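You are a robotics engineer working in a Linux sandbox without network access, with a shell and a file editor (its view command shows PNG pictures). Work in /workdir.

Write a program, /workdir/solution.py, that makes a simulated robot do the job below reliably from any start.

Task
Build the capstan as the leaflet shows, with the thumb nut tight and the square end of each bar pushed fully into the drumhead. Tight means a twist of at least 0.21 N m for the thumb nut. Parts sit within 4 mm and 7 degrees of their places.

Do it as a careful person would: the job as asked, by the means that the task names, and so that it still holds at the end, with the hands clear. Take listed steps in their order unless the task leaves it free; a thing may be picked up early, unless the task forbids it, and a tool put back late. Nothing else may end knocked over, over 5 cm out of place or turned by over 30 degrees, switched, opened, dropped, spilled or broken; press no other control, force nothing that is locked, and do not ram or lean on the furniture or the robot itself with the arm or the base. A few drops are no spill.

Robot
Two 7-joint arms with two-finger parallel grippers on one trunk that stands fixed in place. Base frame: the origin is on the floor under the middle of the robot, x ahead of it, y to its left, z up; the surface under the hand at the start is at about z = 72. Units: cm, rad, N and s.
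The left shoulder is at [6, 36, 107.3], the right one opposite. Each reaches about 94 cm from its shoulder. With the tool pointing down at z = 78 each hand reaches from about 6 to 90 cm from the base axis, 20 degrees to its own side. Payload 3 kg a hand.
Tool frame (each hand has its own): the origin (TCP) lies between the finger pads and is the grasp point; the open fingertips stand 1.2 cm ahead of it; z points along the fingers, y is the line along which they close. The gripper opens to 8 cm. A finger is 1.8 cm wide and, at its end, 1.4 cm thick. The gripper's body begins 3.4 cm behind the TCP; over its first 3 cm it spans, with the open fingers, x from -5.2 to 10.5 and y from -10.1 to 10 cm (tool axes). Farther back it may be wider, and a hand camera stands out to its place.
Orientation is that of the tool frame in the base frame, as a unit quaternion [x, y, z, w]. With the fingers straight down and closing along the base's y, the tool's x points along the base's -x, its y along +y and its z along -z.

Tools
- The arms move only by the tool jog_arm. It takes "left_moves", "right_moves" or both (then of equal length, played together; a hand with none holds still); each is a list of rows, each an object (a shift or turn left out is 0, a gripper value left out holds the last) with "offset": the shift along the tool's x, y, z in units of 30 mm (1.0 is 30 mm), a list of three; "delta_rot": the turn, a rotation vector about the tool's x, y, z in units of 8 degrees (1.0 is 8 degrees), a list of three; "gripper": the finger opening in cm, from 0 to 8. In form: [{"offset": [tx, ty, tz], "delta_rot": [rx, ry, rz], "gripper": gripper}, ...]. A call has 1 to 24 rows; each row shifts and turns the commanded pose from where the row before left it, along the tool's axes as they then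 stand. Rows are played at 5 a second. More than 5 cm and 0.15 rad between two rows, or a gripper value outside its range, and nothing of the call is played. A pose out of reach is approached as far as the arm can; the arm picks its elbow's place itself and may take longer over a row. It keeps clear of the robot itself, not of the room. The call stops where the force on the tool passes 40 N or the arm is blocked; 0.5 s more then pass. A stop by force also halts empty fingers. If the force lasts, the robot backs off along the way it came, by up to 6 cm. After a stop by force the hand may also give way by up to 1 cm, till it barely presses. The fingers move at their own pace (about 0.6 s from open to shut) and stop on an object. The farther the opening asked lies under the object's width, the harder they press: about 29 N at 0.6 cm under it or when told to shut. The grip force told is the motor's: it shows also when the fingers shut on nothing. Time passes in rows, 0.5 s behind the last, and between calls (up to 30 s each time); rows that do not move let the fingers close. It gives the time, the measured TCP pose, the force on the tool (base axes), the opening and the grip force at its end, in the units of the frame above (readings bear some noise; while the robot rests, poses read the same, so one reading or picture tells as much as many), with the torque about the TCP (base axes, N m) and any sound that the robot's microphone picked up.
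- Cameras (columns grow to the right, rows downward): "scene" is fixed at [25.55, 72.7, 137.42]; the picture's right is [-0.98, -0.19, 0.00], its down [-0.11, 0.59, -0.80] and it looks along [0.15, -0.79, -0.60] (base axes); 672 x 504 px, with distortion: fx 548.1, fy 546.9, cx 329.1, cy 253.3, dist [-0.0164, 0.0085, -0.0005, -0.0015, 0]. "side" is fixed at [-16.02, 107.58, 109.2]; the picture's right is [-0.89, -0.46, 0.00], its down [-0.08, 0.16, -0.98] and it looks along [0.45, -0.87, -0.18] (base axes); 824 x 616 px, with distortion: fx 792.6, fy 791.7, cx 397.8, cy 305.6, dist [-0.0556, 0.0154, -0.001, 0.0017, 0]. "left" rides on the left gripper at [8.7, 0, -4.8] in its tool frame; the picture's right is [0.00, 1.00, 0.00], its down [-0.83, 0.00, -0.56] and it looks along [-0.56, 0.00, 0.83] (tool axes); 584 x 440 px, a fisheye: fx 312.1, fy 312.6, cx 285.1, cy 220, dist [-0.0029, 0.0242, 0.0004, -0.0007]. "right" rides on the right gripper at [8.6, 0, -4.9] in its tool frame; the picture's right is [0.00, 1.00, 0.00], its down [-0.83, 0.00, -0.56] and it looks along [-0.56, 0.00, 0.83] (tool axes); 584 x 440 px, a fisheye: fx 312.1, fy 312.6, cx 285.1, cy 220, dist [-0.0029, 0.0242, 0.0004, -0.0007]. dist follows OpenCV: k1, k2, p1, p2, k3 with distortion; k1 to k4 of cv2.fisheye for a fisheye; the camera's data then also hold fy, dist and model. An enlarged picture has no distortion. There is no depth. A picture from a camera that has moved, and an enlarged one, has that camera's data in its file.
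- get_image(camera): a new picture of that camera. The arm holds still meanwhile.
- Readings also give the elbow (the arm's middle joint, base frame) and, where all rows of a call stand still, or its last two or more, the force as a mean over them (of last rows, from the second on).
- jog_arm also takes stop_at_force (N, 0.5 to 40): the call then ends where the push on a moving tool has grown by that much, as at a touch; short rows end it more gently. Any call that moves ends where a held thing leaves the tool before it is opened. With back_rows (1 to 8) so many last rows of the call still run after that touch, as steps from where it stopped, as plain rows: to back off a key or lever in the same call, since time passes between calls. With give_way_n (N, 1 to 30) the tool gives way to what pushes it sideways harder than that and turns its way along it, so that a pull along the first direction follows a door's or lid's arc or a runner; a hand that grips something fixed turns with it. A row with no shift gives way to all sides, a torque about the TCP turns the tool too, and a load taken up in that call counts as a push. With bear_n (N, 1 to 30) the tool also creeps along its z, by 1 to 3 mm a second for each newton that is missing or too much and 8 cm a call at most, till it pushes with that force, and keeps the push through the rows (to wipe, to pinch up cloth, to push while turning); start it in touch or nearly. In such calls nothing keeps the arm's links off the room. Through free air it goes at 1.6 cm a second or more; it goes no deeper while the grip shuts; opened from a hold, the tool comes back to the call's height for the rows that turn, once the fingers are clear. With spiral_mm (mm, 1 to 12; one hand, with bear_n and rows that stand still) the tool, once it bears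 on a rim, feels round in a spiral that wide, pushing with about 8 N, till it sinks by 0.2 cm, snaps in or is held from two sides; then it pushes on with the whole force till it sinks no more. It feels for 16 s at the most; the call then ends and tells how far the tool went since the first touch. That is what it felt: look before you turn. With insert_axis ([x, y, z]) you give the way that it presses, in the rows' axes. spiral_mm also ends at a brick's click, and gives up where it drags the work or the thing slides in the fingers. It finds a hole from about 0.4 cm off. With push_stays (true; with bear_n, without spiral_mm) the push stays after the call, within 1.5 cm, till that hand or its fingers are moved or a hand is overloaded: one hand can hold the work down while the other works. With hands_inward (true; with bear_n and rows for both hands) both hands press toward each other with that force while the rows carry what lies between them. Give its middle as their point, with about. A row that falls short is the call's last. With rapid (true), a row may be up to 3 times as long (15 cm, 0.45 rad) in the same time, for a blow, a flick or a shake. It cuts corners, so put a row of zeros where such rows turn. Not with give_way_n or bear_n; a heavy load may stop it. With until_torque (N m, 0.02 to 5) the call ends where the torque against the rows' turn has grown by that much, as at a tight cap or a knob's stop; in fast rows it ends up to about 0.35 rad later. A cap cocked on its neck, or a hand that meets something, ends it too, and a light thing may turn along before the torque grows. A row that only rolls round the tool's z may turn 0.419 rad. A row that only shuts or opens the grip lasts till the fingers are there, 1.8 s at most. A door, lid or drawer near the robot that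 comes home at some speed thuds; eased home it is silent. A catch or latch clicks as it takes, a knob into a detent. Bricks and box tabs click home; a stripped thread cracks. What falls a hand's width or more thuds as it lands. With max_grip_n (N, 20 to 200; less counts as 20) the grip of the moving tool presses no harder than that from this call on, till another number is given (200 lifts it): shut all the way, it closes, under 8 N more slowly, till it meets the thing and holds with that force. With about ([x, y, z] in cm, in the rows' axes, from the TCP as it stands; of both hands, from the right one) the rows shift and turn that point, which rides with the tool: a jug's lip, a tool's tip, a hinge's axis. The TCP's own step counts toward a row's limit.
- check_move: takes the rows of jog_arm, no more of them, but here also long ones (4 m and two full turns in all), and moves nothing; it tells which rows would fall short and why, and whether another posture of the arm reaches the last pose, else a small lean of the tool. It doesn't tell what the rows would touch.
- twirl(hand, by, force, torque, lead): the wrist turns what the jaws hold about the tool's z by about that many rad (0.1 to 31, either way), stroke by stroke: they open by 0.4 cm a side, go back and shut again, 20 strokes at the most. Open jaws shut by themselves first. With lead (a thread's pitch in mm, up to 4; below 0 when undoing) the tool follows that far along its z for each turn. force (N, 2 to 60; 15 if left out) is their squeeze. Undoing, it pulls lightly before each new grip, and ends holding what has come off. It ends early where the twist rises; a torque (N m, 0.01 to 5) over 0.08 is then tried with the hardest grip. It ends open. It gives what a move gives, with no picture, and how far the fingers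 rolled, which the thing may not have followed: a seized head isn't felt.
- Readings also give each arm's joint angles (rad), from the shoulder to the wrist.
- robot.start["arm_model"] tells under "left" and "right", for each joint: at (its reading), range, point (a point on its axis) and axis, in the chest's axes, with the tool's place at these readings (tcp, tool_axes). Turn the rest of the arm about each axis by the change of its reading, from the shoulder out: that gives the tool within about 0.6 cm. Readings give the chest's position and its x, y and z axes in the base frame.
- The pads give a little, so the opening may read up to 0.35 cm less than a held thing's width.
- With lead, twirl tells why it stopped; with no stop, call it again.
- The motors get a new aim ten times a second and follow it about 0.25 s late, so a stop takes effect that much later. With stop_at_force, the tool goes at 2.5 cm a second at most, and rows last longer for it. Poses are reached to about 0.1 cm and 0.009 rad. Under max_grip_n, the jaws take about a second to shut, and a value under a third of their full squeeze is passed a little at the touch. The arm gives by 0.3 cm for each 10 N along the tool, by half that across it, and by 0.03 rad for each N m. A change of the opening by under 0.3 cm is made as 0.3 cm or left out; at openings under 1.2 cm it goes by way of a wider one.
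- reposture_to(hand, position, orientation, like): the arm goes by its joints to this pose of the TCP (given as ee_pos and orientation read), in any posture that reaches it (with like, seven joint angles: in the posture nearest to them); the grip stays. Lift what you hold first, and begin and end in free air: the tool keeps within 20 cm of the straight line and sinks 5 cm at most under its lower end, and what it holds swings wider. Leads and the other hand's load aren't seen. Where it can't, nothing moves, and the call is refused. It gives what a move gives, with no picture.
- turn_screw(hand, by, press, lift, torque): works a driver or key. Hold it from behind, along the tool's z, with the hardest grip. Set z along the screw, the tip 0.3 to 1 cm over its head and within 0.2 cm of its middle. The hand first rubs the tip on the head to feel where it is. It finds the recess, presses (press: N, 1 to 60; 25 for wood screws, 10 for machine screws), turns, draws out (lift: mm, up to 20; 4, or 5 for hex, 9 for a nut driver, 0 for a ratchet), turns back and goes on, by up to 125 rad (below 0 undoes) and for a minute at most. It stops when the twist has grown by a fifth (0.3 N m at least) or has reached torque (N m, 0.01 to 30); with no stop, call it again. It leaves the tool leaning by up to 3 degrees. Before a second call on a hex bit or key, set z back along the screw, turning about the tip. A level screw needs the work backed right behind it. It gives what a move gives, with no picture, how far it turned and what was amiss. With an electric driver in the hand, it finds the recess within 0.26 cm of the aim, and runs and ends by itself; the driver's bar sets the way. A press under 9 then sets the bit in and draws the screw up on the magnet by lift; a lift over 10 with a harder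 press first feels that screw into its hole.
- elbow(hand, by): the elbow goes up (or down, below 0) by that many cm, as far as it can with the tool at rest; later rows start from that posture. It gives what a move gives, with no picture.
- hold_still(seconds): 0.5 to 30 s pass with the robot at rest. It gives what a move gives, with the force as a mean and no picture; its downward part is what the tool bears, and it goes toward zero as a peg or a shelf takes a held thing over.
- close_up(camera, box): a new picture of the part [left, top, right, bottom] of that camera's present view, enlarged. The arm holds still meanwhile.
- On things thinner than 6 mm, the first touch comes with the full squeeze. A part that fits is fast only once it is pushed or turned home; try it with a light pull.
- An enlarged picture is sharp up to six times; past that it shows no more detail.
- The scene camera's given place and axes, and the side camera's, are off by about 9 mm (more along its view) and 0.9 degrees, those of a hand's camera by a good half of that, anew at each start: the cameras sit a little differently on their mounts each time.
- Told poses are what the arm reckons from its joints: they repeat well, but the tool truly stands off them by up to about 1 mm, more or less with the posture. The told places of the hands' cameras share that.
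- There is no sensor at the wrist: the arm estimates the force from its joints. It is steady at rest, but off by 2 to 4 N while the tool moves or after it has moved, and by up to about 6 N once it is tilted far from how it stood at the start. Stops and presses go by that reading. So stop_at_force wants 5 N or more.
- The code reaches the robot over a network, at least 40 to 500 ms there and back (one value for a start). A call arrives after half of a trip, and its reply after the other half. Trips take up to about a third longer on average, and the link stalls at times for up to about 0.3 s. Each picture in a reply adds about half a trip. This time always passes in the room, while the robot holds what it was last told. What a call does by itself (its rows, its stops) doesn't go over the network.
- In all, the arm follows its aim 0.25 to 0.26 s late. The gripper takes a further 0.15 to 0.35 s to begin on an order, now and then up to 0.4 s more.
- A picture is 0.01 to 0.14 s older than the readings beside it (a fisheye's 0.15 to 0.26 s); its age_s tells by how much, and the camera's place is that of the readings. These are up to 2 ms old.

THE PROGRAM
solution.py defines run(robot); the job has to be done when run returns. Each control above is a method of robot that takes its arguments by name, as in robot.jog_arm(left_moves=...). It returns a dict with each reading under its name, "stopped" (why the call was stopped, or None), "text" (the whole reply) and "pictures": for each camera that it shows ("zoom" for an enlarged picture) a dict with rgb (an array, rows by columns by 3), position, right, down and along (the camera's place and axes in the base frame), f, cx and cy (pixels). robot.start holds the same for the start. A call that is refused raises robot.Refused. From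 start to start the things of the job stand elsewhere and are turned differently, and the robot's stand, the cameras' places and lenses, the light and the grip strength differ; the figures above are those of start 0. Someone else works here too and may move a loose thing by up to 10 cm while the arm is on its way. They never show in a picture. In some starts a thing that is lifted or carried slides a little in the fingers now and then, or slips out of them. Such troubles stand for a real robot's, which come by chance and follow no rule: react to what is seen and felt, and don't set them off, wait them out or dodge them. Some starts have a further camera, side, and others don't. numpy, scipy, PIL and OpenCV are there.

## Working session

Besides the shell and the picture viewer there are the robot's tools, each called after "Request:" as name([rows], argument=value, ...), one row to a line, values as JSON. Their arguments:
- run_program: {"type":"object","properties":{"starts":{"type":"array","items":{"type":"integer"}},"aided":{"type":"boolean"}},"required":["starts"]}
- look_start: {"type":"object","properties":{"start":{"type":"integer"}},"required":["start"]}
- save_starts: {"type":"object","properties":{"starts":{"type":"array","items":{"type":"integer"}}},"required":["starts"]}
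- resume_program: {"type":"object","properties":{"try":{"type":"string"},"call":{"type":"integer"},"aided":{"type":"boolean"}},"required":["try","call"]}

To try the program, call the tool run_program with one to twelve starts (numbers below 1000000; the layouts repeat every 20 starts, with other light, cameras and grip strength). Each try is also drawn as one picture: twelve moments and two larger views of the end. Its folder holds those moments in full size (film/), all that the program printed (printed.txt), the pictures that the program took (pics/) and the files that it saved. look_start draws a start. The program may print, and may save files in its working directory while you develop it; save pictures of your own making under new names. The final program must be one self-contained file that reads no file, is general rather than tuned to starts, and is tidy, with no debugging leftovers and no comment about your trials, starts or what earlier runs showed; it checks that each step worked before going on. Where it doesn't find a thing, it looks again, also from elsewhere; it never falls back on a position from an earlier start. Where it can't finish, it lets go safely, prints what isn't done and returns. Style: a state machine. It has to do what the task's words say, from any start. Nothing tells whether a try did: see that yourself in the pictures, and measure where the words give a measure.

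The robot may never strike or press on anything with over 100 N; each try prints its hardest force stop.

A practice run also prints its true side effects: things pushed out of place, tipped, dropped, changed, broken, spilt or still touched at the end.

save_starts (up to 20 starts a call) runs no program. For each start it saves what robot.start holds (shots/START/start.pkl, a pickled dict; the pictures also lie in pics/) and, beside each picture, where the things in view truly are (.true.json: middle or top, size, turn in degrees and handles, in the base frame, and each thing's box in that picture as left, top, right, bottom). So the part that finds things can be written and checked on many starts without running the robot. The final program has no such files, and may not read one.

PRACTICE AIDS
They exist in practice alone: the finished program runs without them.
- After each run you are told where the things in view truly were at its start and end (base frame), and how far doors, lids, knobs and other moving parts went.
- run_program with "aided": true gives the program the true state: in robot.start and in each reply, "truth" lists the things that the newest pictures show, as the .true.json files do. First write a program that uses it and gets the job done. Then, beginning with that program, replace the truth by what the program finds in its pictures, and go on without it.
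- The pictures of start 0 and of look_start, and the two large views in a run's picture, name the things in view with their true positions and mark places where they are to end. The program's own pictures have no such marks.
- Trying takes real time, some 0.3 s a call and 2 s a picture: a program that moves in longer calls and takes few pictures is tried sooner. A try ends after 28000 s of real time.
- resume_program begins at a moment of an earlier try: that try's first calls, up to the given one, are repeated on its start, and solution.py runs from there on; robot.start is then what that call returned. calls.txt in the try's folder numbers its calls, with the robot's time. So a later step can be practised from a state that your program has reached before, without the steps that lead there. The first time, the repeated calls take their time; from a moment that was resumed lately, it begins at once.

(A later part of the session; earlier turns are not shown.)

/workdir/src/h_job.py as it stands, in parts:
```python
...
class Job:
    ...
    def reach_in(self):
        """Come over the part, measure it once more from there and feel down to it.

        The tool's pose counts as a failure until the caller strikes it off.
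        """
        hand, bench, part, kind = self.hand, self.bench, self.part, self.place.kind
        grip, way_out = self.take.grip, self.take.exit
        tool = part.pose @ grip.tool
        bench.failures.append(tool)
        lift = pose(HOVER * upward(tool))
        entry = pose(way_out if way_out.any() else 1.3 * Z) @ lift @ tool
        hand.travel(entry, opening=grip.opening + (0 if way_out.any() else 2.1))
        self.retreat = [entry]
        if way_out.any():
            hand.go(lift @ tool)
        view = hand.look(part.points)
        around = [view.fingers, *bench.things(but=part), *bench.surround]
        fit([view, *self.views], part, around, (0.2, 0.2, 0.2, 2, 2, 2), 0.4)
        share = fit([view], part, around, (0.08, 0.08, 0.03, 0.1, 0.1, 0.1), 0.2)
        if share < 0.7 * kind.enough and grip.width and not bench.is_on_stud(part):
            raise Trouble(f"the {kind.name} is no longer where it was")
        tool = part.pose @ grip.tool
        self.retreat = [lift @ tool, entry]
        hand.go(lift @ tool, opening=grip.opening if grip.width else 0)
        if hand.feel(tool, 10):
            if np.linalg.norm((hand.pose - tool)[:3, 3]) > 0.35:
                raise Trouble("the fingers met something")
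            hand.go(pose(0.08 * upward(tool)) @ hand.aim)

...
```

```bash
cd /workdir; ls runs | tail -30; grep -l "no longer where it was" runs/0{36,42}*/printed.txt; grep -B4 "!!.*no longer where" runs/0{36,42}*/log.txt | cut -c1-220 | head -80; cat dev/hooks.py; cat dev/build.sh
```

```text
036_start47
036_start48
036_start49
036_start50
036_start51
036_start52
036_start53
036_start54
036_start55
036_start56
036_start57
036_start58
037_start49
038_start49
039_start49
040_start52
041_start43
042_start59
042_start60
042_start61
042_start62
042_start63
042_start64
042_start65
042_start66
042_start67
042_start68
042_start69
042_start73
043_start62
runs/036_start49/printed.txt
runs/042_start60/printed.txt
runs/042_start61/printed.txt
runs/036_start49/log.txt-    t1114.7 #425 r jog_a 2  p[58.94 -9.9  88.71] a[14.5  0.2 -0.1] F[-0. -1.  2.] M[ 0.13  0.09 -0.09] w6.19 j[27 22 -1 119 1 40 11] 
runs/036_start49/log.txt-  look v115 right zoom
runs/036_start49/log.txt-  fit#118 NUT [115, 113, 114] share 0.35 at [58.92 -9.89 83.82] d [ 0.01  0.   -0.  ] [-0.1 -0.2 -1.1]
runs/036_start49/log.txt-  fit#119 NUT [115] share 0.16 at [58.9  -9.9  83.83] d [-0.    0.02  0.  ] [-0. -0. -0.]
runs/036_start49/log.txt:!! GRASP: the thumb nut is no longer where it was
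--
runs/036_start49/log.txt-    t1143.8 #441 r jog_a 2  p[58.89 -9.92 88.68] a[44.5 -0.3 -0. ] F[2. 0. 2.] M[ 0.03  0.27 -0.11] w6.19 j[26 22 1 119 -1 40 -18] 
runs/036_start49/log.txt-  look v120 right zoom
runs/036_start49/log.txt-  fit#124 NUT [120, 118, 119] share 0.37 at [58.91 -9.9  83.8 ] d [0.02 0.02 0.  ] [ 0.3  0.1 -1.1]
runs/036_start49/log.txt-  fit#125 NUT [120] share 0.20 at [58.92 -9.89 83.8 ] d [ 0.01 -0.   -0.  ] [-0.  0. -0.]
runs/036_start49/log.txt:!! GRASP: the thumb nut is no longer where it was
--
runs/036_start49/log.txt-    t1176.1 #458 l jog_a 2  p[58.95 -9.83 88.74] a[-45.5   0.2  -0.1] F[0. 2. 2.] M[-0.1   0.18 -0.06] w6.26 j[39 38 2 90 -2 51 -3] 
runs/036_start49/log.txt-  look v125 left zoom
runs/036_start49/log.txt-  fit#130 NUT [125, 123, 124] share 0.35 at [58.91 -9.91 83.85] d [ 0.01 -0.01  0.03] [ 0.3 -0.5 -1.1]
runs/036_start49/log.txt-  fit#131 NUT [125] share 0.16 at [58.96 -9.92 83.85] d [-0.02 -0.05  0.  ] [ 0. -0. -0.]
runs/036_start49/log.txt:!! GRASP: the thumb nut is no longer where it was
--
runs/036_start49/log.txt-    t1205.4 #474 r jog_a 2  p[58.87 -9.89 88.68] a[-15.7   0.1   0.5] F[ 0. -0.  2.] M[-0.02  0.04 -0.17] w6.19 j[27 22 0 118 1 40 41] 
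runs/036_start49/log.txt-  look v130 right zoom
runs/036_start49/log.txt-  fit#136 NUT [130, 128, 129] share 0.30 at [58.9  -9.89 83.82] d [ 0.   -0.01 -0.01] [-0.1 -0.4 -0.5]
runs/036_start49/log.txt-  fit#137 NUT [130] share 0.12 at [58.9  -9.88 83.82] d [ 0.01 -0.   -0.  ] [-0.  0. -0.]
runs/036_start49/log.txt:!! GRASP: the thumb nut is no longer where it was
--
runs/042_start60/log.txt-    t1120.6 #561 l jog_a 13  p[ 37.26 -10.76  77.65] a[29.7 -1.  -0.5] F[-0.  0.  2.] M[-0.02 -0.13  0.12] w4.25 g0 j[55 32 1 124 -3 23 88] 
runs/042_start60/log.txt-  look v109 left zoom
runs/042_start60/log.txt-  fit#119 BAR [109, 107, 108] share 0.53 at [40.7  -8.84 73.31] d [-0.   -0.   -0.02] [-0.  0.  0.]
runs/042_start60/log.txt-  fit#120 BAR [109] share 0.00 at [40.7  -8.84 73.31] d [-0. -0.  0.] [0. 0. 0.]
runs/042_start60/log.txt:!! GRASP: the bar is no longer where it was
--
runs/042_start61/log.txt-    t373.0 #210 l jog_a 11  p[43.89 13.94 80.06] a[-38.3   0.   -0.1] F[ 1. -1.  0.] M[0.03 0.25 0.1 ] w7.7 g0 j[29 16 1 148 -1 16 -7] 
runs/042_start61/log.txt-  look v069 left zoom
runs/042_start61/log.txt-  fit#68 DRUMHEAD [69, 67, 68] share 0.58 at [43.88 13.97 72.94] d [-0.02  0.01  0.03] [ 0.1 -0.  -0.2]
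runs/042_start61/log.txt-  fit#69 DRUMHEAD [69] share 0.03 at [43.86 14.02 72.93] d [-0.03  0.04 -0.  ] [-0. -0.  0.]
runs/042_start61/log.txt:!! GRASP: the drumhead is no longer where it was

# ---- development hooks ----
import pickle as _pk, time as _time
def stance_angles(tool): return Rotation.from_matrix((tool @ DOWN)[:3, :3]).as_euler('ZXY', degrees=True)
np.set_printoptions(precision=2, suppress=True, linewidth=200)
_print=print; _LOG=open('log.txt','a')
def log(*a): _print(*a,file=_LOG,flush=True)
def print(*a,**k):
    log('!!',*a); _print(f"t{_T[0]:.0f}",' '.join(map(str,a))[:170])
_N=[0]; _C=[0]; _T0=_time.time(); _T=[0]
_look=Hand.look
def _look2(self,points=None):
    v=_look(self,points); _C[0]+=1; _N[0]+=1; v.n=_N[0]
    d={k:x for k,x in v.__dict__.items() if k not in('smooth','rgb','fingers')}; d['opening']=self.opening; d['side']=self.side; d['t']=self.readings['t']
    d['png']=cv2.imencode('.png',v.rgb.astype(np.uint8))[1]
    _pk.dump(d,open(f'v{v.n:03d}.pkl','wb')); log(f'  look v{v.n:03d}',self.side,'wide' if points is None else 'zoom'); return v
Hand.look=_look2
_call=Hand.call
def _call2(self,control,**a):
    r='?'
    try: r=_call(self,control,**a); return r
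    finally:
        R=self.readings; s=self.side; _T[0]=R['t']
        if not (r or '').startswith('refused'): _C[0]+=1
        rows=a.get(s+'_moves',[]); opt={k:(np.round(x,2).tolist() if isinstance(x,(list,float)) else x) for k,x in a.items() if 'moves' not in k and k not in('hand','position','orientation','like')}
        log(f"    t{R['t']} #{_C[0]} {s[0]} {control[:5]} {len(rows)} {opt if opt else ''} p{self.pose[:3,3]} a{stance_angles(self.pose).round(1)} F{self.reading('ft_force').round(0)} M{self.reading('moment')} w{self.opening} g{self.reading('gripper_force'):.0f} j{np.degrees(self.reading('joint angles')).round().astype(int).tolist()}".replace(', ',' '), (r or '').replace('the force on the tool changed by as much as was asked','TOUCH').split('; the comm')[0][:150])
        txt=R.get('text','')
        if control not in('jog_arm','reposture_to') or 'sound' in txt or 'heard' in txt or 'spiral_mm' in a or 'bear_n' in a or r=='?':
            txt=' | '.join(l for l in txt.split('\n') if l and not l.startswith(('left_','right_','chest','t:')))[:600]
            if txt: log('      TEXT',txt)
Hand.call=_call2
_fit=fit; _F=[]; _Q=[0]
def _name(body): return next((n for n,s in globals().items() if s is body.shape),'?')
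_O=[]
def _note(views,body,p0,r,tag='',others=()):
    _O.append([(_name(o),o.pose) for o in others if _name(o)!='?']); _pk.dump(_O,open('others.pkl','wb'))
    _F.append((_name(body),[getattr(v,'n',0) for v in views],p0,body.pose,r)); _pk.dump(_F,open('fits.pkl','wb'))
    d=untwist(inverse(p0)@body.pose)
    log(f'  {tag}fit#{len(_F)-1} {_name(body)} {[getattr(v,"n",0) for v in views]} share {r:.2f} at {body.position} d {d[:3]} {np.degrees(d[3:]).round(1)}')
def fit(views,body,others,spread,reach,pivot=None,**k):
    p0=body.pose; r=_fit(views,body,others,spread,reach,pivot,**k)
    if not _Q[0]: _note(views,body,p0,r,'',others)
    return r
_refit=refit
def refit(views,body,*a,**k):
    p0=body.pose; _Q[0]=1; r=_refit(views,body,*a,**k); _Q[0]=0; _note(views,body,p0,r,'re',a[0]); return r
_locate=locate
def locate(views,*a):
    _Q[0]=1; r,b=_locate(views,*a); _Q[0]=0
    if b: _note(views,b,b.pose,r,'locate ',a[-1]); log('   located',_name(b),b.middle,'yaw',round(heading(b.pose[:3,0])),'up',b.pose[2,:3])
    return r,b
_hy=hole_yaw
def hole_yaw(*a):
    r=_hy(*a); log('   holes',r); return r
_bf=best_fitting; _bm=best_move
def best_move(*a):
    _Q[0]=1; r=_bm(*a); _Q[0]=0; log('   move',r and (r[0].hand.side,round(r[0].cost,2),r[0].grip.width,r[0].grip.tool[:3,3],r[0].exit,r[1][:3,3],r[1][2,:3])); return r
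_bn=best_nudge
def best_nudge(*a):
    r=_bn(*a); log('   nudge',r and (r.hand.side,round(r.cost,2),r.stroke,r.exit)); return r
_br=best_rest
def best_rest(*a):
    _Q[0]=1
    try: r=_br(*a)
    finally: _Q[0]=0
    log('   rest',r[:3,3],r[2,:3]); return r
def best_fitting(*a):
    r=_bf(*a)
    if not _Q[0]: log('   way',r and (round(r.cost,2),r.hand.side,r.grip.tool[:3,3],stance_angles(r.grip.tool),r.exit))
    return r
_ARM=[None]; _ainit=Arm.__init__
def _ainit2(self,start,side): _ARM[0]=start['arm_model']; _ainit(self,start,side)
Arm.__init__=_ainit2
_sl=Job.sight_load
def _sl2(self):
    v=_sl(self); d=untwist(self.hand.grip.tool@self.hand.load.pose); log('   hold',d[:3],np.degrees(d[3:]).round(1)); return v
Job.sight_load=_sl2
_feel=Hand.feel
def _feel2(self,*a):
    r=_feel(self,*a)
    if self.load and _JOB[0].place: log('   gap',_JOB[0].gap())
    return r
Hand.feel=_feel2
_JOB=[None]
_play=Hand.play
def _play2(self,*a,**k):
    r=_play(self,*a,**k)
    if 'bear_n' in k and self.load: log('   gap',_JOB[0].gap())
    return r
Hand.play=_play2
def _save(self,name):
    b=self.bench
    if b is None: return
    def pb(x): return x and (_name(x),x.pose)
    st=dict(arm=_ARM[0],barrel=b.barrel.pose,mat=b.mat.points,places=[(p.name,p.where,p.filled,p.tight) for p in b.places],stands=[pb(x) for x in b.stands],
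            loose={k.name:[pb(x) for x in v] for k,v in b.loose.items()},hands=[(h.mount,h.aim,h.white,{k:v for k,v in h.lens.__dict__.items() if k not in('rgb','smooth')},pb(h.load),h.grip and h.load and (h.grip.tool,h.grip.width)) for h in self.hands],
            t=self.hands[0].readings['t'],place=self.place and self.place.name,hand=self.hands.index(self.hand),clutter=b.clutter[::3],state=name,rest=self.rest,holes=b.hole_sightings,retreat=self.retreat,part=pb(self.part))
    _pk.dump(st,open(f"state_{_C[0]}.pkl",'wb'))
def _wrap(name):
    f=getattr(Job,name)
    def g(self):
        _JOB[0]=self
        log('STATE',name,'t',self.hands[0].readings['t'],'call',_C[0],'real',round(_time.time()-_T0),'cpu',round(_time.process_time()),self.place and self.place.name,self.hand.side, self.part.middle if name=='measure' else '')
        if name in('choose','measure','carry','recover','set_down','inspect','tighten_nut','check'): _save(self,name)
        r=f(self)
        if name in('survey','search'):
            for kind,bodies in self.bench.loose.items(): bodies and log('  ',kind.name,[(b.middle.round(1).tolist(),round(heading(b.pose[:3,0])),round(float(b.pose[2,2]),1)) for b in bodies])
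        if name=='calibrate': log('   mounts',[h.mount[:3,3] for h in self.hands],self.bench.barrel.position,self.bench.bounds)
        return r
    setattr(Job,name,g)
for _s in State: _wrap(_s.name.lower())
def restore(robot,path):
    st=_pk.load(open(path,'rb')); pic=dict(rgb=np.zeros((2,2,3)),right=X,down=Y,along=Z,position=X,f=1,cx=1,cy=1)
    class Fake: start={**robot.start,'arm_model':st['arm'],'pictures':{s:pic for s in('left','right')}}
    job=Job(Fake); _C[0]=int(path.split('_')[-1][:-4])
    mk=lambda x: x and Body(globals()[x[0]],x[1])
    b=job.bench=Bench(Body(BARREL,st['barrel']),Body([Solid(st['mat'],'mat')],np.eye(4)))
    for p in b.places:
        for n,w,f,t in st['places']:
            if n==p.name: p.where,p.filled,p.tight=w,f,t
        if p.name==st['place']: job.place=p
    for h,(m,aim,white,lens,load,grip) in zip(job.hands,st['hands']):
        h.robot=robot; h.lens.__dict__.update(lens); h.mount,h.aim,h.white,h.load=m,aim,white,mk(load)
        if load: h.grip=next((g for g in FITTING_GRIPS[job.place.kind] if np.allclose(g.tool,grip[0])),None) or Grip(*grip)
    b.clutter=st.get('clutter',b.clutter); b.hole_sightings=st.get('holes',b.hole_sightings)
    b.stands=[mk(x) for x in st['stands']]
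    b.loose={k:[mk(x) for x in st['loose'].get(k.name,[])] for k in (DRUMHEADS,WHELPS,BARS,NUTS)}
    job.hand=job.hands[st['hand']]; job.rest,job.retreat,job.part=st['rest'],st['retreat'] if isinstance(st['retreat'],list) else [],mk(st['part'])
    if job.part is not None and job.place: job.part=next((x for x in b.loose[job.place.kind] if np.allclose(x.pose,job.part.pose)),job.part)
    job.first=State[st['state'].upper()]; _JOB[0]=job
    return job
#!/bin/sh
# usage: build.sh [extra files]
cd /workdir; cat src/[a-y]_*.py "$@" > solution.py; python3 -c "import ast;ast.parse(open('/workdir/solution.py').read())"; wc -l solution.py
```

```bash
cd /workdir; cat src/f_bench.py; cat src/e_hand.py
```

```text
# ----------------------------------------------------------------------------
# What is known of the bench
# ----------------------------------------------------------------------------

HOLE_DEPTH = 2.4
SIXTHS = range(0, 360, 60)


class Place:
    """Where a part belongs, in the barrel's frame; turns are the yaws that it may have there."""

    def __init__(self, kind, name, where, turns=(0,)):
        self.kind, self.name, self.where, self.turns = kind, name, where, turns
        self.filled = False
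        self.tight = kind is not NUTS

    def is_met_by(self, part, bench):
        """Whether the part sits here well within the tolerance."""
        if part is None or not self.tight:
            return False
        miss = inverse(bench.seat(self)) @ part.pose
        return np.linalg.norm(miss[:3, 3]) < 0.27 and angle_between(miss[:3, 2], Z) < 5


def leaflet_places():
    """The places in the order of the leaflet's steps."""
    whelp = shift(BARREL_FLAT + 0.03, 0, DECK_TOP)
    bar = shift(DRUM_RADIUS - HOLE_DEPTH, 0, BARREL_TOP + HOLE_LEVEL)
    return [*(Place(WHELPS, f"whelp {n + 1}", turn(Z, yaw) @ whelp) for n, yaw in enumerate(SIXTHS)),
            Place(DRUMHEADS, "drumhead", shift(z=BARREL_TOP), SIXTHS),
            Place(NUTS, "thumb nut", shift(z=BARREL_TOP + HUB_TOP), TWELFTHS),
            *(Place(BARS, f"bar {n + 1}", turn(Z, yaw) @ bar) for n, yaw in enumerate(SIXTHS))]


def hole_yaw(views, drumhead, others):
    """By how many degrees the bar holes in the rim are turned from the drumhead's x axis."""
    angles = np.radians(np.arange(0, 360, 0.25))
    outward = np.column_stack([np.cos(angles), np.sin(angles), 0 * angles])
    half = round(4 * np.degrees(HOLE_MOUTH / 2 / DRUM_RADIUS))
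    score = np.zeros(240)
    for view in views:
        rings = [carry(drumhead.pose, DRUM_RADIUS * outward + (HOLE_LEVEL + z) * Z) for z in (-0.2, 0, 0.15, 0.3)]
        pixels = view.project(np.array(rings))
        light = np.log(view.colours(pixels).sum(-1) + DARK).mean(0)
        sight = rings[1] - view.eye
        facing = -np.sum(unit(sight) * (outward @ drumhead.pose[:3, :3].T), 1)
        free = cast([view.fingers, *others], view.eye, unit(sight))[0] > np.linalg.norm(sight, axis=1)
        seen = ndimage.minimum_filter1d((facing > 0.15) & free & view.shows(pixels).all(0), 25, mode="wrap")
        rise = ndimage.gaussian_filter1d(light, 3, order=1, mode="wrap") * facing * seen
        score += (np.roll(rise, -half) - np.roll(rise, half)).reshape(6, -1).sum(0)
    return wrap(np.argmax(score) / 4, 60), score.max()


def end_rise(view, bar):
    """How far the square end of a bar is above where it is thought to be, by the first sharp edge along its top."""
    rises = np.arange(-0.9, 0.9, 0.02)
    points = [[(0.15, aside, 0.4 + rise) for aside in (-0.15, 0, 0.15)] for rise in rises]
    tints = tint(view.colours(view.project(carry(bar.pose, points))).mean(1))
    sharpness = np.linalg.norm(ndimage.gaussian_filter1d(tints, 3, axis=0, order=1), axis=1)
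    edges, _ = find_peaks(sharpness, prominence=0.04)
    return rises[edges[0]] if len(edges) else 0.0


def find_mat(views):
    """The mat as a flat box."""
    corners = []
    for view in views:
        plan = Plan(view, (20, -60), (100, 60))
        mask = cv2.morphologyEx(np.uint8(plan.mask(["mat"])), cv2.MORPH_OPEN, np.ones((9, 9)))
        labels, count = ndimage.label(grown(mask, 6))
        if count:
            patch = (mask > 0) & (labels == 1 + np.argmax(np.bincount(labels.ravel())[1:]))
            spans = [np.nonzero(counts > 0.25 * counts.max())[0][[0, -1]] for counts in (patch.sum(0), patch.sum(1))]
            corners.append(plan.low + CELL * np.transpose(spans))
    if not corners:
        raise Trouble("the mat is not in view")
    low, high = np.concatenate(corners).min(0) - 0.25, np.concatenate(corners).max(0) + 0.25
    return Body([box(*zip(low, high), (TABLE_LEVEL, MAT_LEVEL), "mat")], np.eye(4))


def search_barrel(views, mat, fitted):
    """The barrel as wide pictures show it, with the parts that have been fitted (given in its frame)."""
    low, high = mat.points[:, :2].min(0), mat.points[:, :2].max(0)
    found = [(0.0, None)]
    for view in views:
        for barrel in spot(Plan(view, low - 8, high + 8), BARRELS):
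            for place in (barrel.pose, barrel.pose @ turn(Z, 90)):
                guess = Body(BARREL, place)
                around = [view.fingers, *(Body(part.shape, place @ part.pose) for part in fitted)]
                found.append((fit([view], guess, around, (1, 1, 0.3, 0, 0, 5), 1.5), guess))
    share, barrel = max(found, key=lambda item: item[0])
    if share < 0.5:
        raise Trouble("the barrel is not in view")
    return barrel


def calibrate_camera(hand, views, barrel):
    """Fit the camera's mount and the barrel's place to views from all round; gives the share of edges found."""
    for reach in (1.5, 0.3):
        mount, place = hand.mount, shift(z=MAT_LEVEL - barrel.position[2]) @ barrel.pose

        def arrange(values):
            hand.mount, barrel.pose = mount @ twist(values[:6]), place @ shift(*values[6:8]) @ turn(Z, values[8])
            for view, play in zip(views, values[9:].reshape(-1, 2)):
                view.pose = view.tool @ hand.mount @ shift(*play)

        spread = [0.5, 0.5, 0.5, 0.01, 0.01, 0.01, 0.7, 0.7, 2.0] + [ARM_PLAY] * (2 * len(views))
        share = adjust([(view, barrel) for view in views], [], arrange, spread, reach)
        barrel.pose = max((barrel.pose, barrel.pose @ turn(Z, 90)), key=lambda place: agreement(
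            views, Body(BARREL[3:4], place), [Body(BARREL[:3], place)]))
    return share


class Bench:
    """The barrel with what has been fitted to it, the mat and the loose parts."""

    def __init__(self, barrel, mat):
        self.barrel, self.mat = barrel, mat
        self.places = leaflet_places()
        self.loose = {kind: [] for kind in (DRUMHEADS, WHELPS, BARS, NUTS)}
        self.stands, self.clutter = [], np.zeros((0, 2))
        self.failures, self.hole_sightings = [], [(0.0, 0.1**3)]

    @property
    def bounds(self):
        return self.mat.points[:, :2].min(0), self.mat.points[:, :2].max(0)

    @property
    def surround(self):
        """The table round the mat."""
        (x0, y0), (x1, y1) = self.bounds
        spans = (((x0 - 12, x0), (y0, y1)), ((x1, x1 + 30), (y0, y1)),
                 ((x0 - 12, x1 + 30), (y0 - 25, y0)), ((x0 - 12, x1 + 30), (y1, y1 + 25)))
        return [Body([box(xs, ys, (TABLE_LEVEL - 1, TABLE_LEVEL), "table") for xs, ys in spans], np.eye(4))]

    @property
    def easel(self):
        """The room behind the mat that is left to the leaflet on its easel."""
        (_, y0), (x1, y1) = self.bounds
        return Body([slab([(2.5, 0), (19, 27), (28, 27), (28, 0)], y1 - y0, "vague")], shift(x1, (y0 + y1) / 2, TABLE_LEVEL))

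    def seat(self, place):
        return self.barrel.pose @ place.where

    def built(self, but=None):
        fitted = [place for place in self.places if place.filled and place is not but]
        return [self.barrel] + [Body(place.kind.shape, self.seat(place)) for place in fitted]

    def things(self, but=None):
        """All that stands on the mat, except for one loose part."""
        loose = [body for bodies in self.loose.values() for body in bodies if body is not but]
        return self.built() + self.stands + loose

    def is_on_stud(self, part):
        x, y, z = carry(inverse(self.barrel.pose), part.middle)
        return part.shape is NUT and np.hypot(x, y) < 0.6 and z > KEY_TOP

    def next_step(self):
        """The kind of part that the leaflet asks for next, and its empty places."""
        empty = [place for place in self.places if not place.filled]
        kind = empty[0].kind if empty else None
        return kind, [place for place in empty if place.kind is kind]

    def remove(self, kind, part):
        """A loose part has been taken; its holder or its rails stay behind."""
        self.loose[kind].remove(part)
        if part.shape is WHELP_IN_HOLDER:
            self.stands.append(Body(HOLDER, part.pose))
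        if kind is BARS and np.allclose(carry(part.pose, [0 * X, BAR_LENGTH * X])[:, 2], MAT_LEVEL + 1.2, atol=0.25):
            self.stands.append(Body(RAILS, part.pose))

    def hidden(self, points, eye, others=()):
        """The share of the points that the capstan or the others hide from an eye."""
        reach = cast([*self.built(), *others], eye, unit(points - eye))[0]
        return np.mean(reach < np.linalg.norm(points - eye, axis=1))

    def track_barrel(self, views, others, reach):
        """Correct the barrel's pose by the views; false if they don't show it there."""
        barrel = Body(BARREL, self.barrel.pose)
        seen = fit(views, barrel, [*others, *self.built()[1:]], (reach, reach, 0.15, 0.2, 0.2, 1), reach) > 0.4
        if seen:
            self.barrel = barrel
        return seen

    def follow_barrel(self, views):
        """Make sure of the barrel in wide pictures, and search for it if it has been moved."""
        around = self.built()[1:]
        if max(fit([view], Body(BARREL, self.barrel.pose), around, (0.3, 0.3, 0.3, 0, 0, 1), 0.6) for view in views) < 0.5:
            fitted = [Body(place.kind.shape, place.where) for place in self.places if place.filled]
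            found = search_barrel(views, self.mat, fitted).pose
            self.barrel.pose = min((found @ turn(Z, yaw) for yaw in range(0, 360, 90)),
                                   key=lambda place: turn_between(place, self.barrel.pose))

    def find_holes(self, view, others):
        """Put the places of the bars where the drumhead, which has some play on its key, has its holes."""
        seat = next(place for place in self.places if place.kind is DRUMHEADS)
        drumhead = Body(DRUMHEAD, self.seat(seat))
        around = [view.fingers, *others, *self.built(but=seat)]
        fit([view], drumhead, around, (0.1, 0.1, 0.05, 0.2, 0.2, 0), 0.3)
        turned, strength = hole_yaw([view], drumhead, around)
        if abs(turned) < 5:
            self.hole_sightings.append((turned, strength**3))
        yaws, worths = np.transpose(self.hole_sightings)
        off_centre = carry(inverse(self.seat(seat)), drumhead.position)
        play = shift(*off_centre) @ turn(Z, np.average(yaws, weights=worths))
        for place, drawn in zip(self.places, leaflet_places()):
            if place.kind is BARS:
                place.where = play @ drawn.where

    def occupant(self, place, views):
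        """The part that the views show in a place or part way in, if there is one."""
        part = Body(place.kind.shape, self.seat(place))
        out = X if place.kind is BARS else Z
        jumps = [pose(out * way) for way in (0.5, 1.0, 1.5)]
        around = [*(view.fingers for view in views[-1:] if len(views) == 1), *self.built(but=place), *self.surround]
        return part if refit(views, part, around, (0.15, 0.15, 0.15, 2, 2, 2), jumps) > 0.8 * place.kind.enough else None

    def note_parts(self, kind, views):
        """Add the loose parts of a kind that the views show on the mat and the table round it, short of the leaflet."""
        low, high = self.bounds
        sighted = []
        for view in views:
            for body in spot(Plan(view, low - (10, 16), high + (5, 16)), kind, self.things()):
                way = body.middle - view.eye
                reach = cast(self.built(), view.eye, unit(way)[None])[0][0] - 0.6
                body.pose = pose(unit(way) * min(0.0, reach - np.linalg.norm(way))) @ body.pose
                distance = np.linalg.norm(body.middle - view.eye)
                nearer = [other for other in views if np.linalg.norm(body.middle - other.eye) < distance - 3]
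                if body.middle[0] < high[0] + 3 and all(self.hidden(body.points, other.eye, [other.fingers]) > 0.15 for other in nearer):
                    sighted.append((distance, body))
        for _, body in sorted(sighted, key=lambda sighting: sighting[0]):
            if all(np.linalg.norm((body.middle - other.middle)[:2]) > 2.5 for other in self.loose[kind]):
                self.loose[kind].append(body)

    def take_stock(self, views):
        """Note anew where the loose parts are, and where the mat is not bare."""
        for bodies in self.loose.values():
            bodies.clear()
        for kind in self.loose:
            if not all(place.filled for place in self.places if place.kind is kind):
                self.note_parts(kind, views)
        low, high = self.bounds
        bare = np.any([Plan(view, low + 1, high - 1).mask(["mat"]) for view in views], axis=0)
        covered = cv2.morphologyEx(np.uint8(~bare), cv2.MORPH_OPEN, np.ones((3, 3)))
        self.clutter = low + 1 + CELL * np.argwhere(covered)[:, ::-1]


# ----------------------------------------------------------------------------
# The arms and hands
# ----------------------------------------------------------------------------

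DOWN = np.diag([-1.0, 1.0, -1.0, 1.0])
OUT_OF_REACH = 1000.0
FREE_LEVEL = MAT_LEVEL + 15.0

# Lengths of a row (cm): among the things on the bench, and above them.
CAREFUL, BRISK = 1.0, 4.5


class Trouble(Exception):
    """A step did not go as planned."""


def stance(position, yaw, tilt=0.0):
    """A tool pose with the fingers down; its camera stands out opposite to yaw and rises with tilt."""
    return pose(position) @ turn(Z, yaw) @ turn(Y, tilt) @ DOWN


def yaw_of(tool):
    return heading(tool[:3, 1]) - 90


class Arm:
    """The joints of one arm: what it can reach, and in which posture."""

    def __init__(self, start, side):
        model = start["arm_model"][side]
        self.sign = 1 if side == "left" else -1
        self.zero, self.points, self.axes = (np.array(model[key], float) for key in ("at", "point", "axis"))
        self.limits = np.array(model["range"]).T + [[0.1], [-0.1]]
        self.home = pose(model["tcp"], np.array(model["tool_axes"]).T)
        self.chest = pose(start["chest position"], np.array(start["chest axes"]).T)
        self.shoulder = carry(self.chest, self.points[0])

    def chain(self, joints):
        """The tool's pose, and a point on each joint's axis with that axis."""
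        link, points, axes = self.chest, [], []
        for point, axis, angle in zip(self.points, self.axes, joints - self.zero):
            points.append(carry(link, point))
            axes.append(link[:3, :3] @ axis)
            rotation = cv2.Rodrigues(axis * angle)[0]
            link = link @ pose(point - rotation @ point, rotation)
        return link @ self.home, np.array(points), np.array(axes)

    def bearing(self, point):
        return heading(point - self.shoulder)

    def stretch(self, tool):
        """The least distance from shoulder to wrist for a tool pose; the straight arm has 71.9."""
        x, y, z = carry(inverse(tool), self.shoulder)
        return np.hypot(np.hypot(x, y) - 8.8, z + 20.7)

    def posture(self, tool, near=None):
        """Joint angles for a tool pose, with the elbow upright or else leaning inward; None if there are none."""
        if not 21.8 < self.stretch(tool) < 71.0:
            return None

        def misses(joints, weight):
            there = self.chain(joints)[0]
            turned = cv2.Rodrigues(there[:3, :3] @ tool[:3, :3].T)[0].ravel()
            return np.r_[(there - tool)[:3, 3], 30 * turned, weight * joints[2]]

        def slopes(joints, weight):
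            there, points, axes = self.chain(joints)
            return np.vstack([np.cross(axes, there[:3, 3] - points).T, 30 * axes.T, weight * np.eye(7)[2]])

        bearing = self.bearing(tool[:3, 3])
        roll = wrap(self.sign * (yaw_of(tool) - bearing) + 23) - 23
        joints = np.clip(np.radians([-self.sign * bearing, 15, 0, 115, 0, 45, roll]) if near is None else near, *self.limits)
        for weight in (1.0, 0.2):
            result = least_squares(misses, joints, slopes, self.limits, ftol=1e-4, max_nfev=40, args=(weight,))
            joints = result.x
            if np.linalg.norm(result.fun[:6]) < 0.1:
                return joints
        return None

    def strain(self, tool, obstacles=()):
        """Near 0 for an easy pose; grows as the arm straightens, folds up or leans."""
        joints = self.posture(tool)
        if joints is None:
            return OUT_OF_REACH
        _, points, _ = self.chain(joints)
        wrist = points[5]
        by_a_base = wrist[2] < self.shoulder[2] and np.hypot(*(np.abs(wrist) - np.abs(self.shoulder))[:2]) < 24
        if by_a_base or wrist[0] < 14 or wrist[2] < MAT_LEVEL + 11 or clearance(Body(WRIST, pose(wrist)), obstacles) < 1:
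            return OUT_OF_REACH
        across = unit(np.cross(points[1] - points[3], wrist - points[3]))
        stretch = self.stretch(tool)
        return np.exp((stretch - 68.0) / 2) + np.exp((22.0 - stretch) / 2) + 2 * across[2] ** 2


class Hand:
    """One arm with its gripper, its camera and the part that it holds."""

    def __init__(self, robot, readings, side):
        self.robot, self.readings, self.side = robot, readings, side
        self.arm = Arm(robot.start, side)
        self.aim = self.pose
        self.lens = View(robot.start["pictures"][side])
        self.mount = inverse(self.pose) @ self.lens.pose
        self.corner = stance((34, 36 * self.arm.sign, 106), 0)
        self.white = self.load = self.grip = None
        self.doubt = 0.0

    def reading(self, name):
        return np.array(self.readings[f"{self.side}_{name}"], float)

    @property
    def pose(self):
        return pose(self.reading("ee_pos"), Rotation.from_quat(self.reading("orientation")).as_matrix())

    @property
    def opening(self):
        return float(self.reading("grip_width"))

    @property
    def fingers(self):
        return Body(finger_shape(round(max(self.opening, 0.1), 1)), self.pose)

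    @property
    def held(self):
        """The part in the fingers, in the base frame; load has it in the tool frame."""
        return Body(self.load.shape, self.pose @ self.load.pose)

    def reluctance(self, tool):
        """Grows near the corner in which the other hand waits, and when this hand has just failed."""
        waiting = self.corner[:2, 3] * (1, -1) + (0, 6 * self.arm.sign)
        gap = np.linalg.norm(carry(tool, [0 * Z, -12 * Z, -24 * Z])[:, :2] - waiting, axis=1).min()
        return self.doubt + np.exp((18 - gap) / 3) if gap > 14 else OUT_OF_REACH

    def room(self, tool, opening, obstacles):
        """The least gap that the gripper and its camera would leave at a pose."""
        return min(clearance(Body(finger_shape(round(opening, 1)) + PALM, tool), obstacles),
                   clearance(Body([CAMERA], tool @ self.mount), obstacles))

    def lowest(self, tool, opening=None):
        """The height of the lowest point of the gripper at a pose: with its load, or else empty at an opening."""
        fingers = self.fingers.shape if opening is None else finger_shape(round(opening, 1))
        points = [carry(self.mount, CAMERA.points), *(solid.points for solid in fingers + PALM)]
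        if self.load and opening is None:
            points.append(self.load.points)
        return carry(tool, np.concatenate(points))[:, 2].min()

    def call(self, control, **arguments):
        """Use a control that moves this hand; tells why it stopped early, if it did."""
        try:
            reply = getattr(self.robot, control)(**arguments)
        except self.robot.Refused as refusal:
            return f"refused: {refusal}"
        self.readings.update(reply)
        self.aim = self.pose
        if self.load and self.opening < self.grip.width - 0.35:
            self.load = None
            raise Trouble(f"the part has slipped out of the {self.side} hand")
        return reply["stopped"]

    def path(self, goals, step):
        """Poses from the present aim through the goals, no further apart than one row may be."""
        poses = [self.aim]
        for goal in goals:
            start = poses[-1]
            way = untwist(inverse(start) @ goal)
            count = np.ceil(max(np.linalg.norm(way[:3]) / step, np.linalg.norm(way[3:]) / min(0.14, step / 10), 1e-3))
            poses += [start @ twist(way * share) for share in np.arange(1, count + 1) / count]
        return poses

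    def play(self, poses, opening=None, **options):
        """Lead the tool through the poses; tells why it stopped early, if it did."""
        steps = [untwist(inverse(a) @ b) for a, b in zip(poses, poses[1:])]
        rows = [{"offset": (s[:3] / 3).tolist(), "delta_rot": (np.degrees(s[3:]) / 8).tolist()} for s in steps]
        if opening is not None:
            rows[0]["gripper"] = float(min(opening, 8.0))
        stopped = None
        for first in range(0, len(rows), 24):
            stopped = stopped or self.call("jog_arm", **{f"{self.side}_moves": rows[first:first + 24]}, **options)
        miss = untwist(inverse(poses[-1]) @ self.pose)
        if not stopped and "bear_n" not in options and np.linalg.norm(miss[:3]) < 0.6:
            self.aim = poses[-1] @ twist(0.25 * miss)
        return stopped

    def arrive(self, goal, stopped):
        if stopped:
            raise Trouble(f"the {self.side} hand was stopped: {stopped}")
        if np.linalg.norm((self.pose - goal)[:3, 3]) > 1.0 or turn_between(self.pose, goal) > 4:
            raise Trouble(f"the {self.side} hand falls short of its goal")

    def go(self, *goals, step=CAREFUL, opening=None):
        """Move in straight lines, by step in each row."""
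        poses = self.path(goals, step)
        self.arrive(goals[-1], self.play(poses + poses[-1:], opening))

    def swing(self, goal, floor, splits=4, near=None):
        """Move by the joints into a chosen posture, in stages wherever the hand would sag under floor."""
        start, end = self.reading("joint angles"), self.arm.posture(goal, near)
        if end is None:
            raise Trouble(f"the {self.side} hand cannot reach its goal")
        passed = [self.arm.chain(joints)[0] for joints in np.linspace(start, end, 11)]
        if not splits or min(map(self.lowest, passed)) > floor:
            stopped = self.call("reposture_to", hand=self.side, position=goal[:3, 3].tolist(),
                                orientation=Rotation.from_matrix(goal[:3, :3]).as_quat().tolist(), like=end.tolist())
            if not str(stopped).startswith("refused"):
                return self.arrive(goal, stopped)
            if not splits or turn_between(self.aim, goal) < 45:
                return self.go(goal, step=BRISK / 2)
        halfway = stance((self.aim + goal)[:3, 3] / 2, yaw_of(passed[5]))
        self.swing(self.over(halfway, floor + 2), floor, splits - 1, (start + end) / 2)
        self.swing(goal, floor, splits - 1, end)

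    def over(self, tool, level):
        """The pose raised till all that hangs from the arm is above level, and kept well within reach."""
        raised = shift(z=max(0.0, level - self.lowest(tool))) @ tool
        outward = unit((raised[:3, 3] - self.arm.shoulder) * (1, 1, 0))
        stretch = self.arm.stretch(raised)
        return pose(outward * (np.clip(stretch, 23.5, 69.5) - stretch)) @ raised

    def travel(self, goal, opening=None):
        """Rise above all that stands on the bench, go across and come down to the goal."""
        start, end = self.over(self.aim, FREE_LEVEL), self.over(goal, FREE_LEVEL)
        if turn_between(start, end) < 20 and np.linalg.norm((end - start)[:3, 3]) < 12:
            self.go(start, end, step=BRISK, opening=opening)
        else:
            if not np.allclose(start, self.aim, atol=0.2) or abs((opening or self.opening) - self.opening) > 0.4:
                self.go(start, step=BRISK, opening=opening)
            self.swing(end, FREE_LEVEL - 1.3)
        if not np.allclose(end, goal, atol=0.2):
            self.go(goal)

    def feel(self, goal, force, step=0.5):
        """Move until the goal is reached or the push has grown by force; true at a touch."""
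        return bool(self.play(self.path([goal], step), stop_at_force=force))

    def set_fingers(self, opening):
        self.play([self.aim] * 3, opening)

    def park(self):
        if np.linalg.norm((self.pose - self.corner)[:3, 3]) > 2:
            self.travel(self.corner)

    def camera_stance(self, point, yaw, tilt, distance):
        """The tool pose from which the camera has the point in its middle at that distance."""
        tool = stance((0, 0, 0), yaw, tilt)
        return pose(point - carry(tool @ self.mount, distance * Z)) @ tool

    def look(self, points=None):
        """A picture from the hand's camera, enlarged to just show the points if there are any."""
        if points is None:
            picture = self.robot.get_image(camera=self.side)["pictures"][self.side]
        else:
            pixels = self.lens.lens(carry(inverse(self.pose @ self.mount), points))
            size = np.array([self.lens.width, self.lens.height]) - 1
            low, high = np.clip(pixels.min(0), 0, size), np.clip(pixels.max(0), 0, size)
            half = np.clip(np.max(high - low) / 2 + 8, 40, size / 2)
            middle = np.clip((low + high) / 2, half, size - half)
            window = [int(value) for value in (*(middle - half), *(middle + half))]
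            picture = self.robot.close_up(camera=self.side, box=window)["pictures"]["zoom"]
        view = View(picture)
        view.tool, view.fingers = self.pose, self.fingers
        view.pose = view.tool @ self.mount
        if self.white is None:
            self.white = mat_hue(view)
        view.white = self.white
        return view
```

```bash
cd /workdir; sed -i 's/if share < 0.7 \* kind.enough and grip.width/if share < 0.5 * kind.enough and grip.width/' src/h_job.py; grep -n "0.5 \* kind.enough" src/h_job.py; dev/build.sh dev/hooks.py; rm -rf dev/src_044; cp -r src dev/src_044; df -h /workdir | tail -1; du -sh runs
```

```text
267:        if share < 0.5 * kind.enough and grip.width and not bench.is_on_stud(part):
2253 solution.py
/dev/vda        252G  8.8G   73G  11% /
7.2G	runs
```

```bash
cd /workdir; ls runs | tail -3; wc -l solution.py; grep -c "development hooks" solution.py; grep -n "0.5 \* kind.enough" solution.py
```

```text
042_start69
042_start73
043_start62
2253 solution.py
1
1805:        if share < 0.5 * kind.enough and grip.width and not bench.is_on_stud(part):
```

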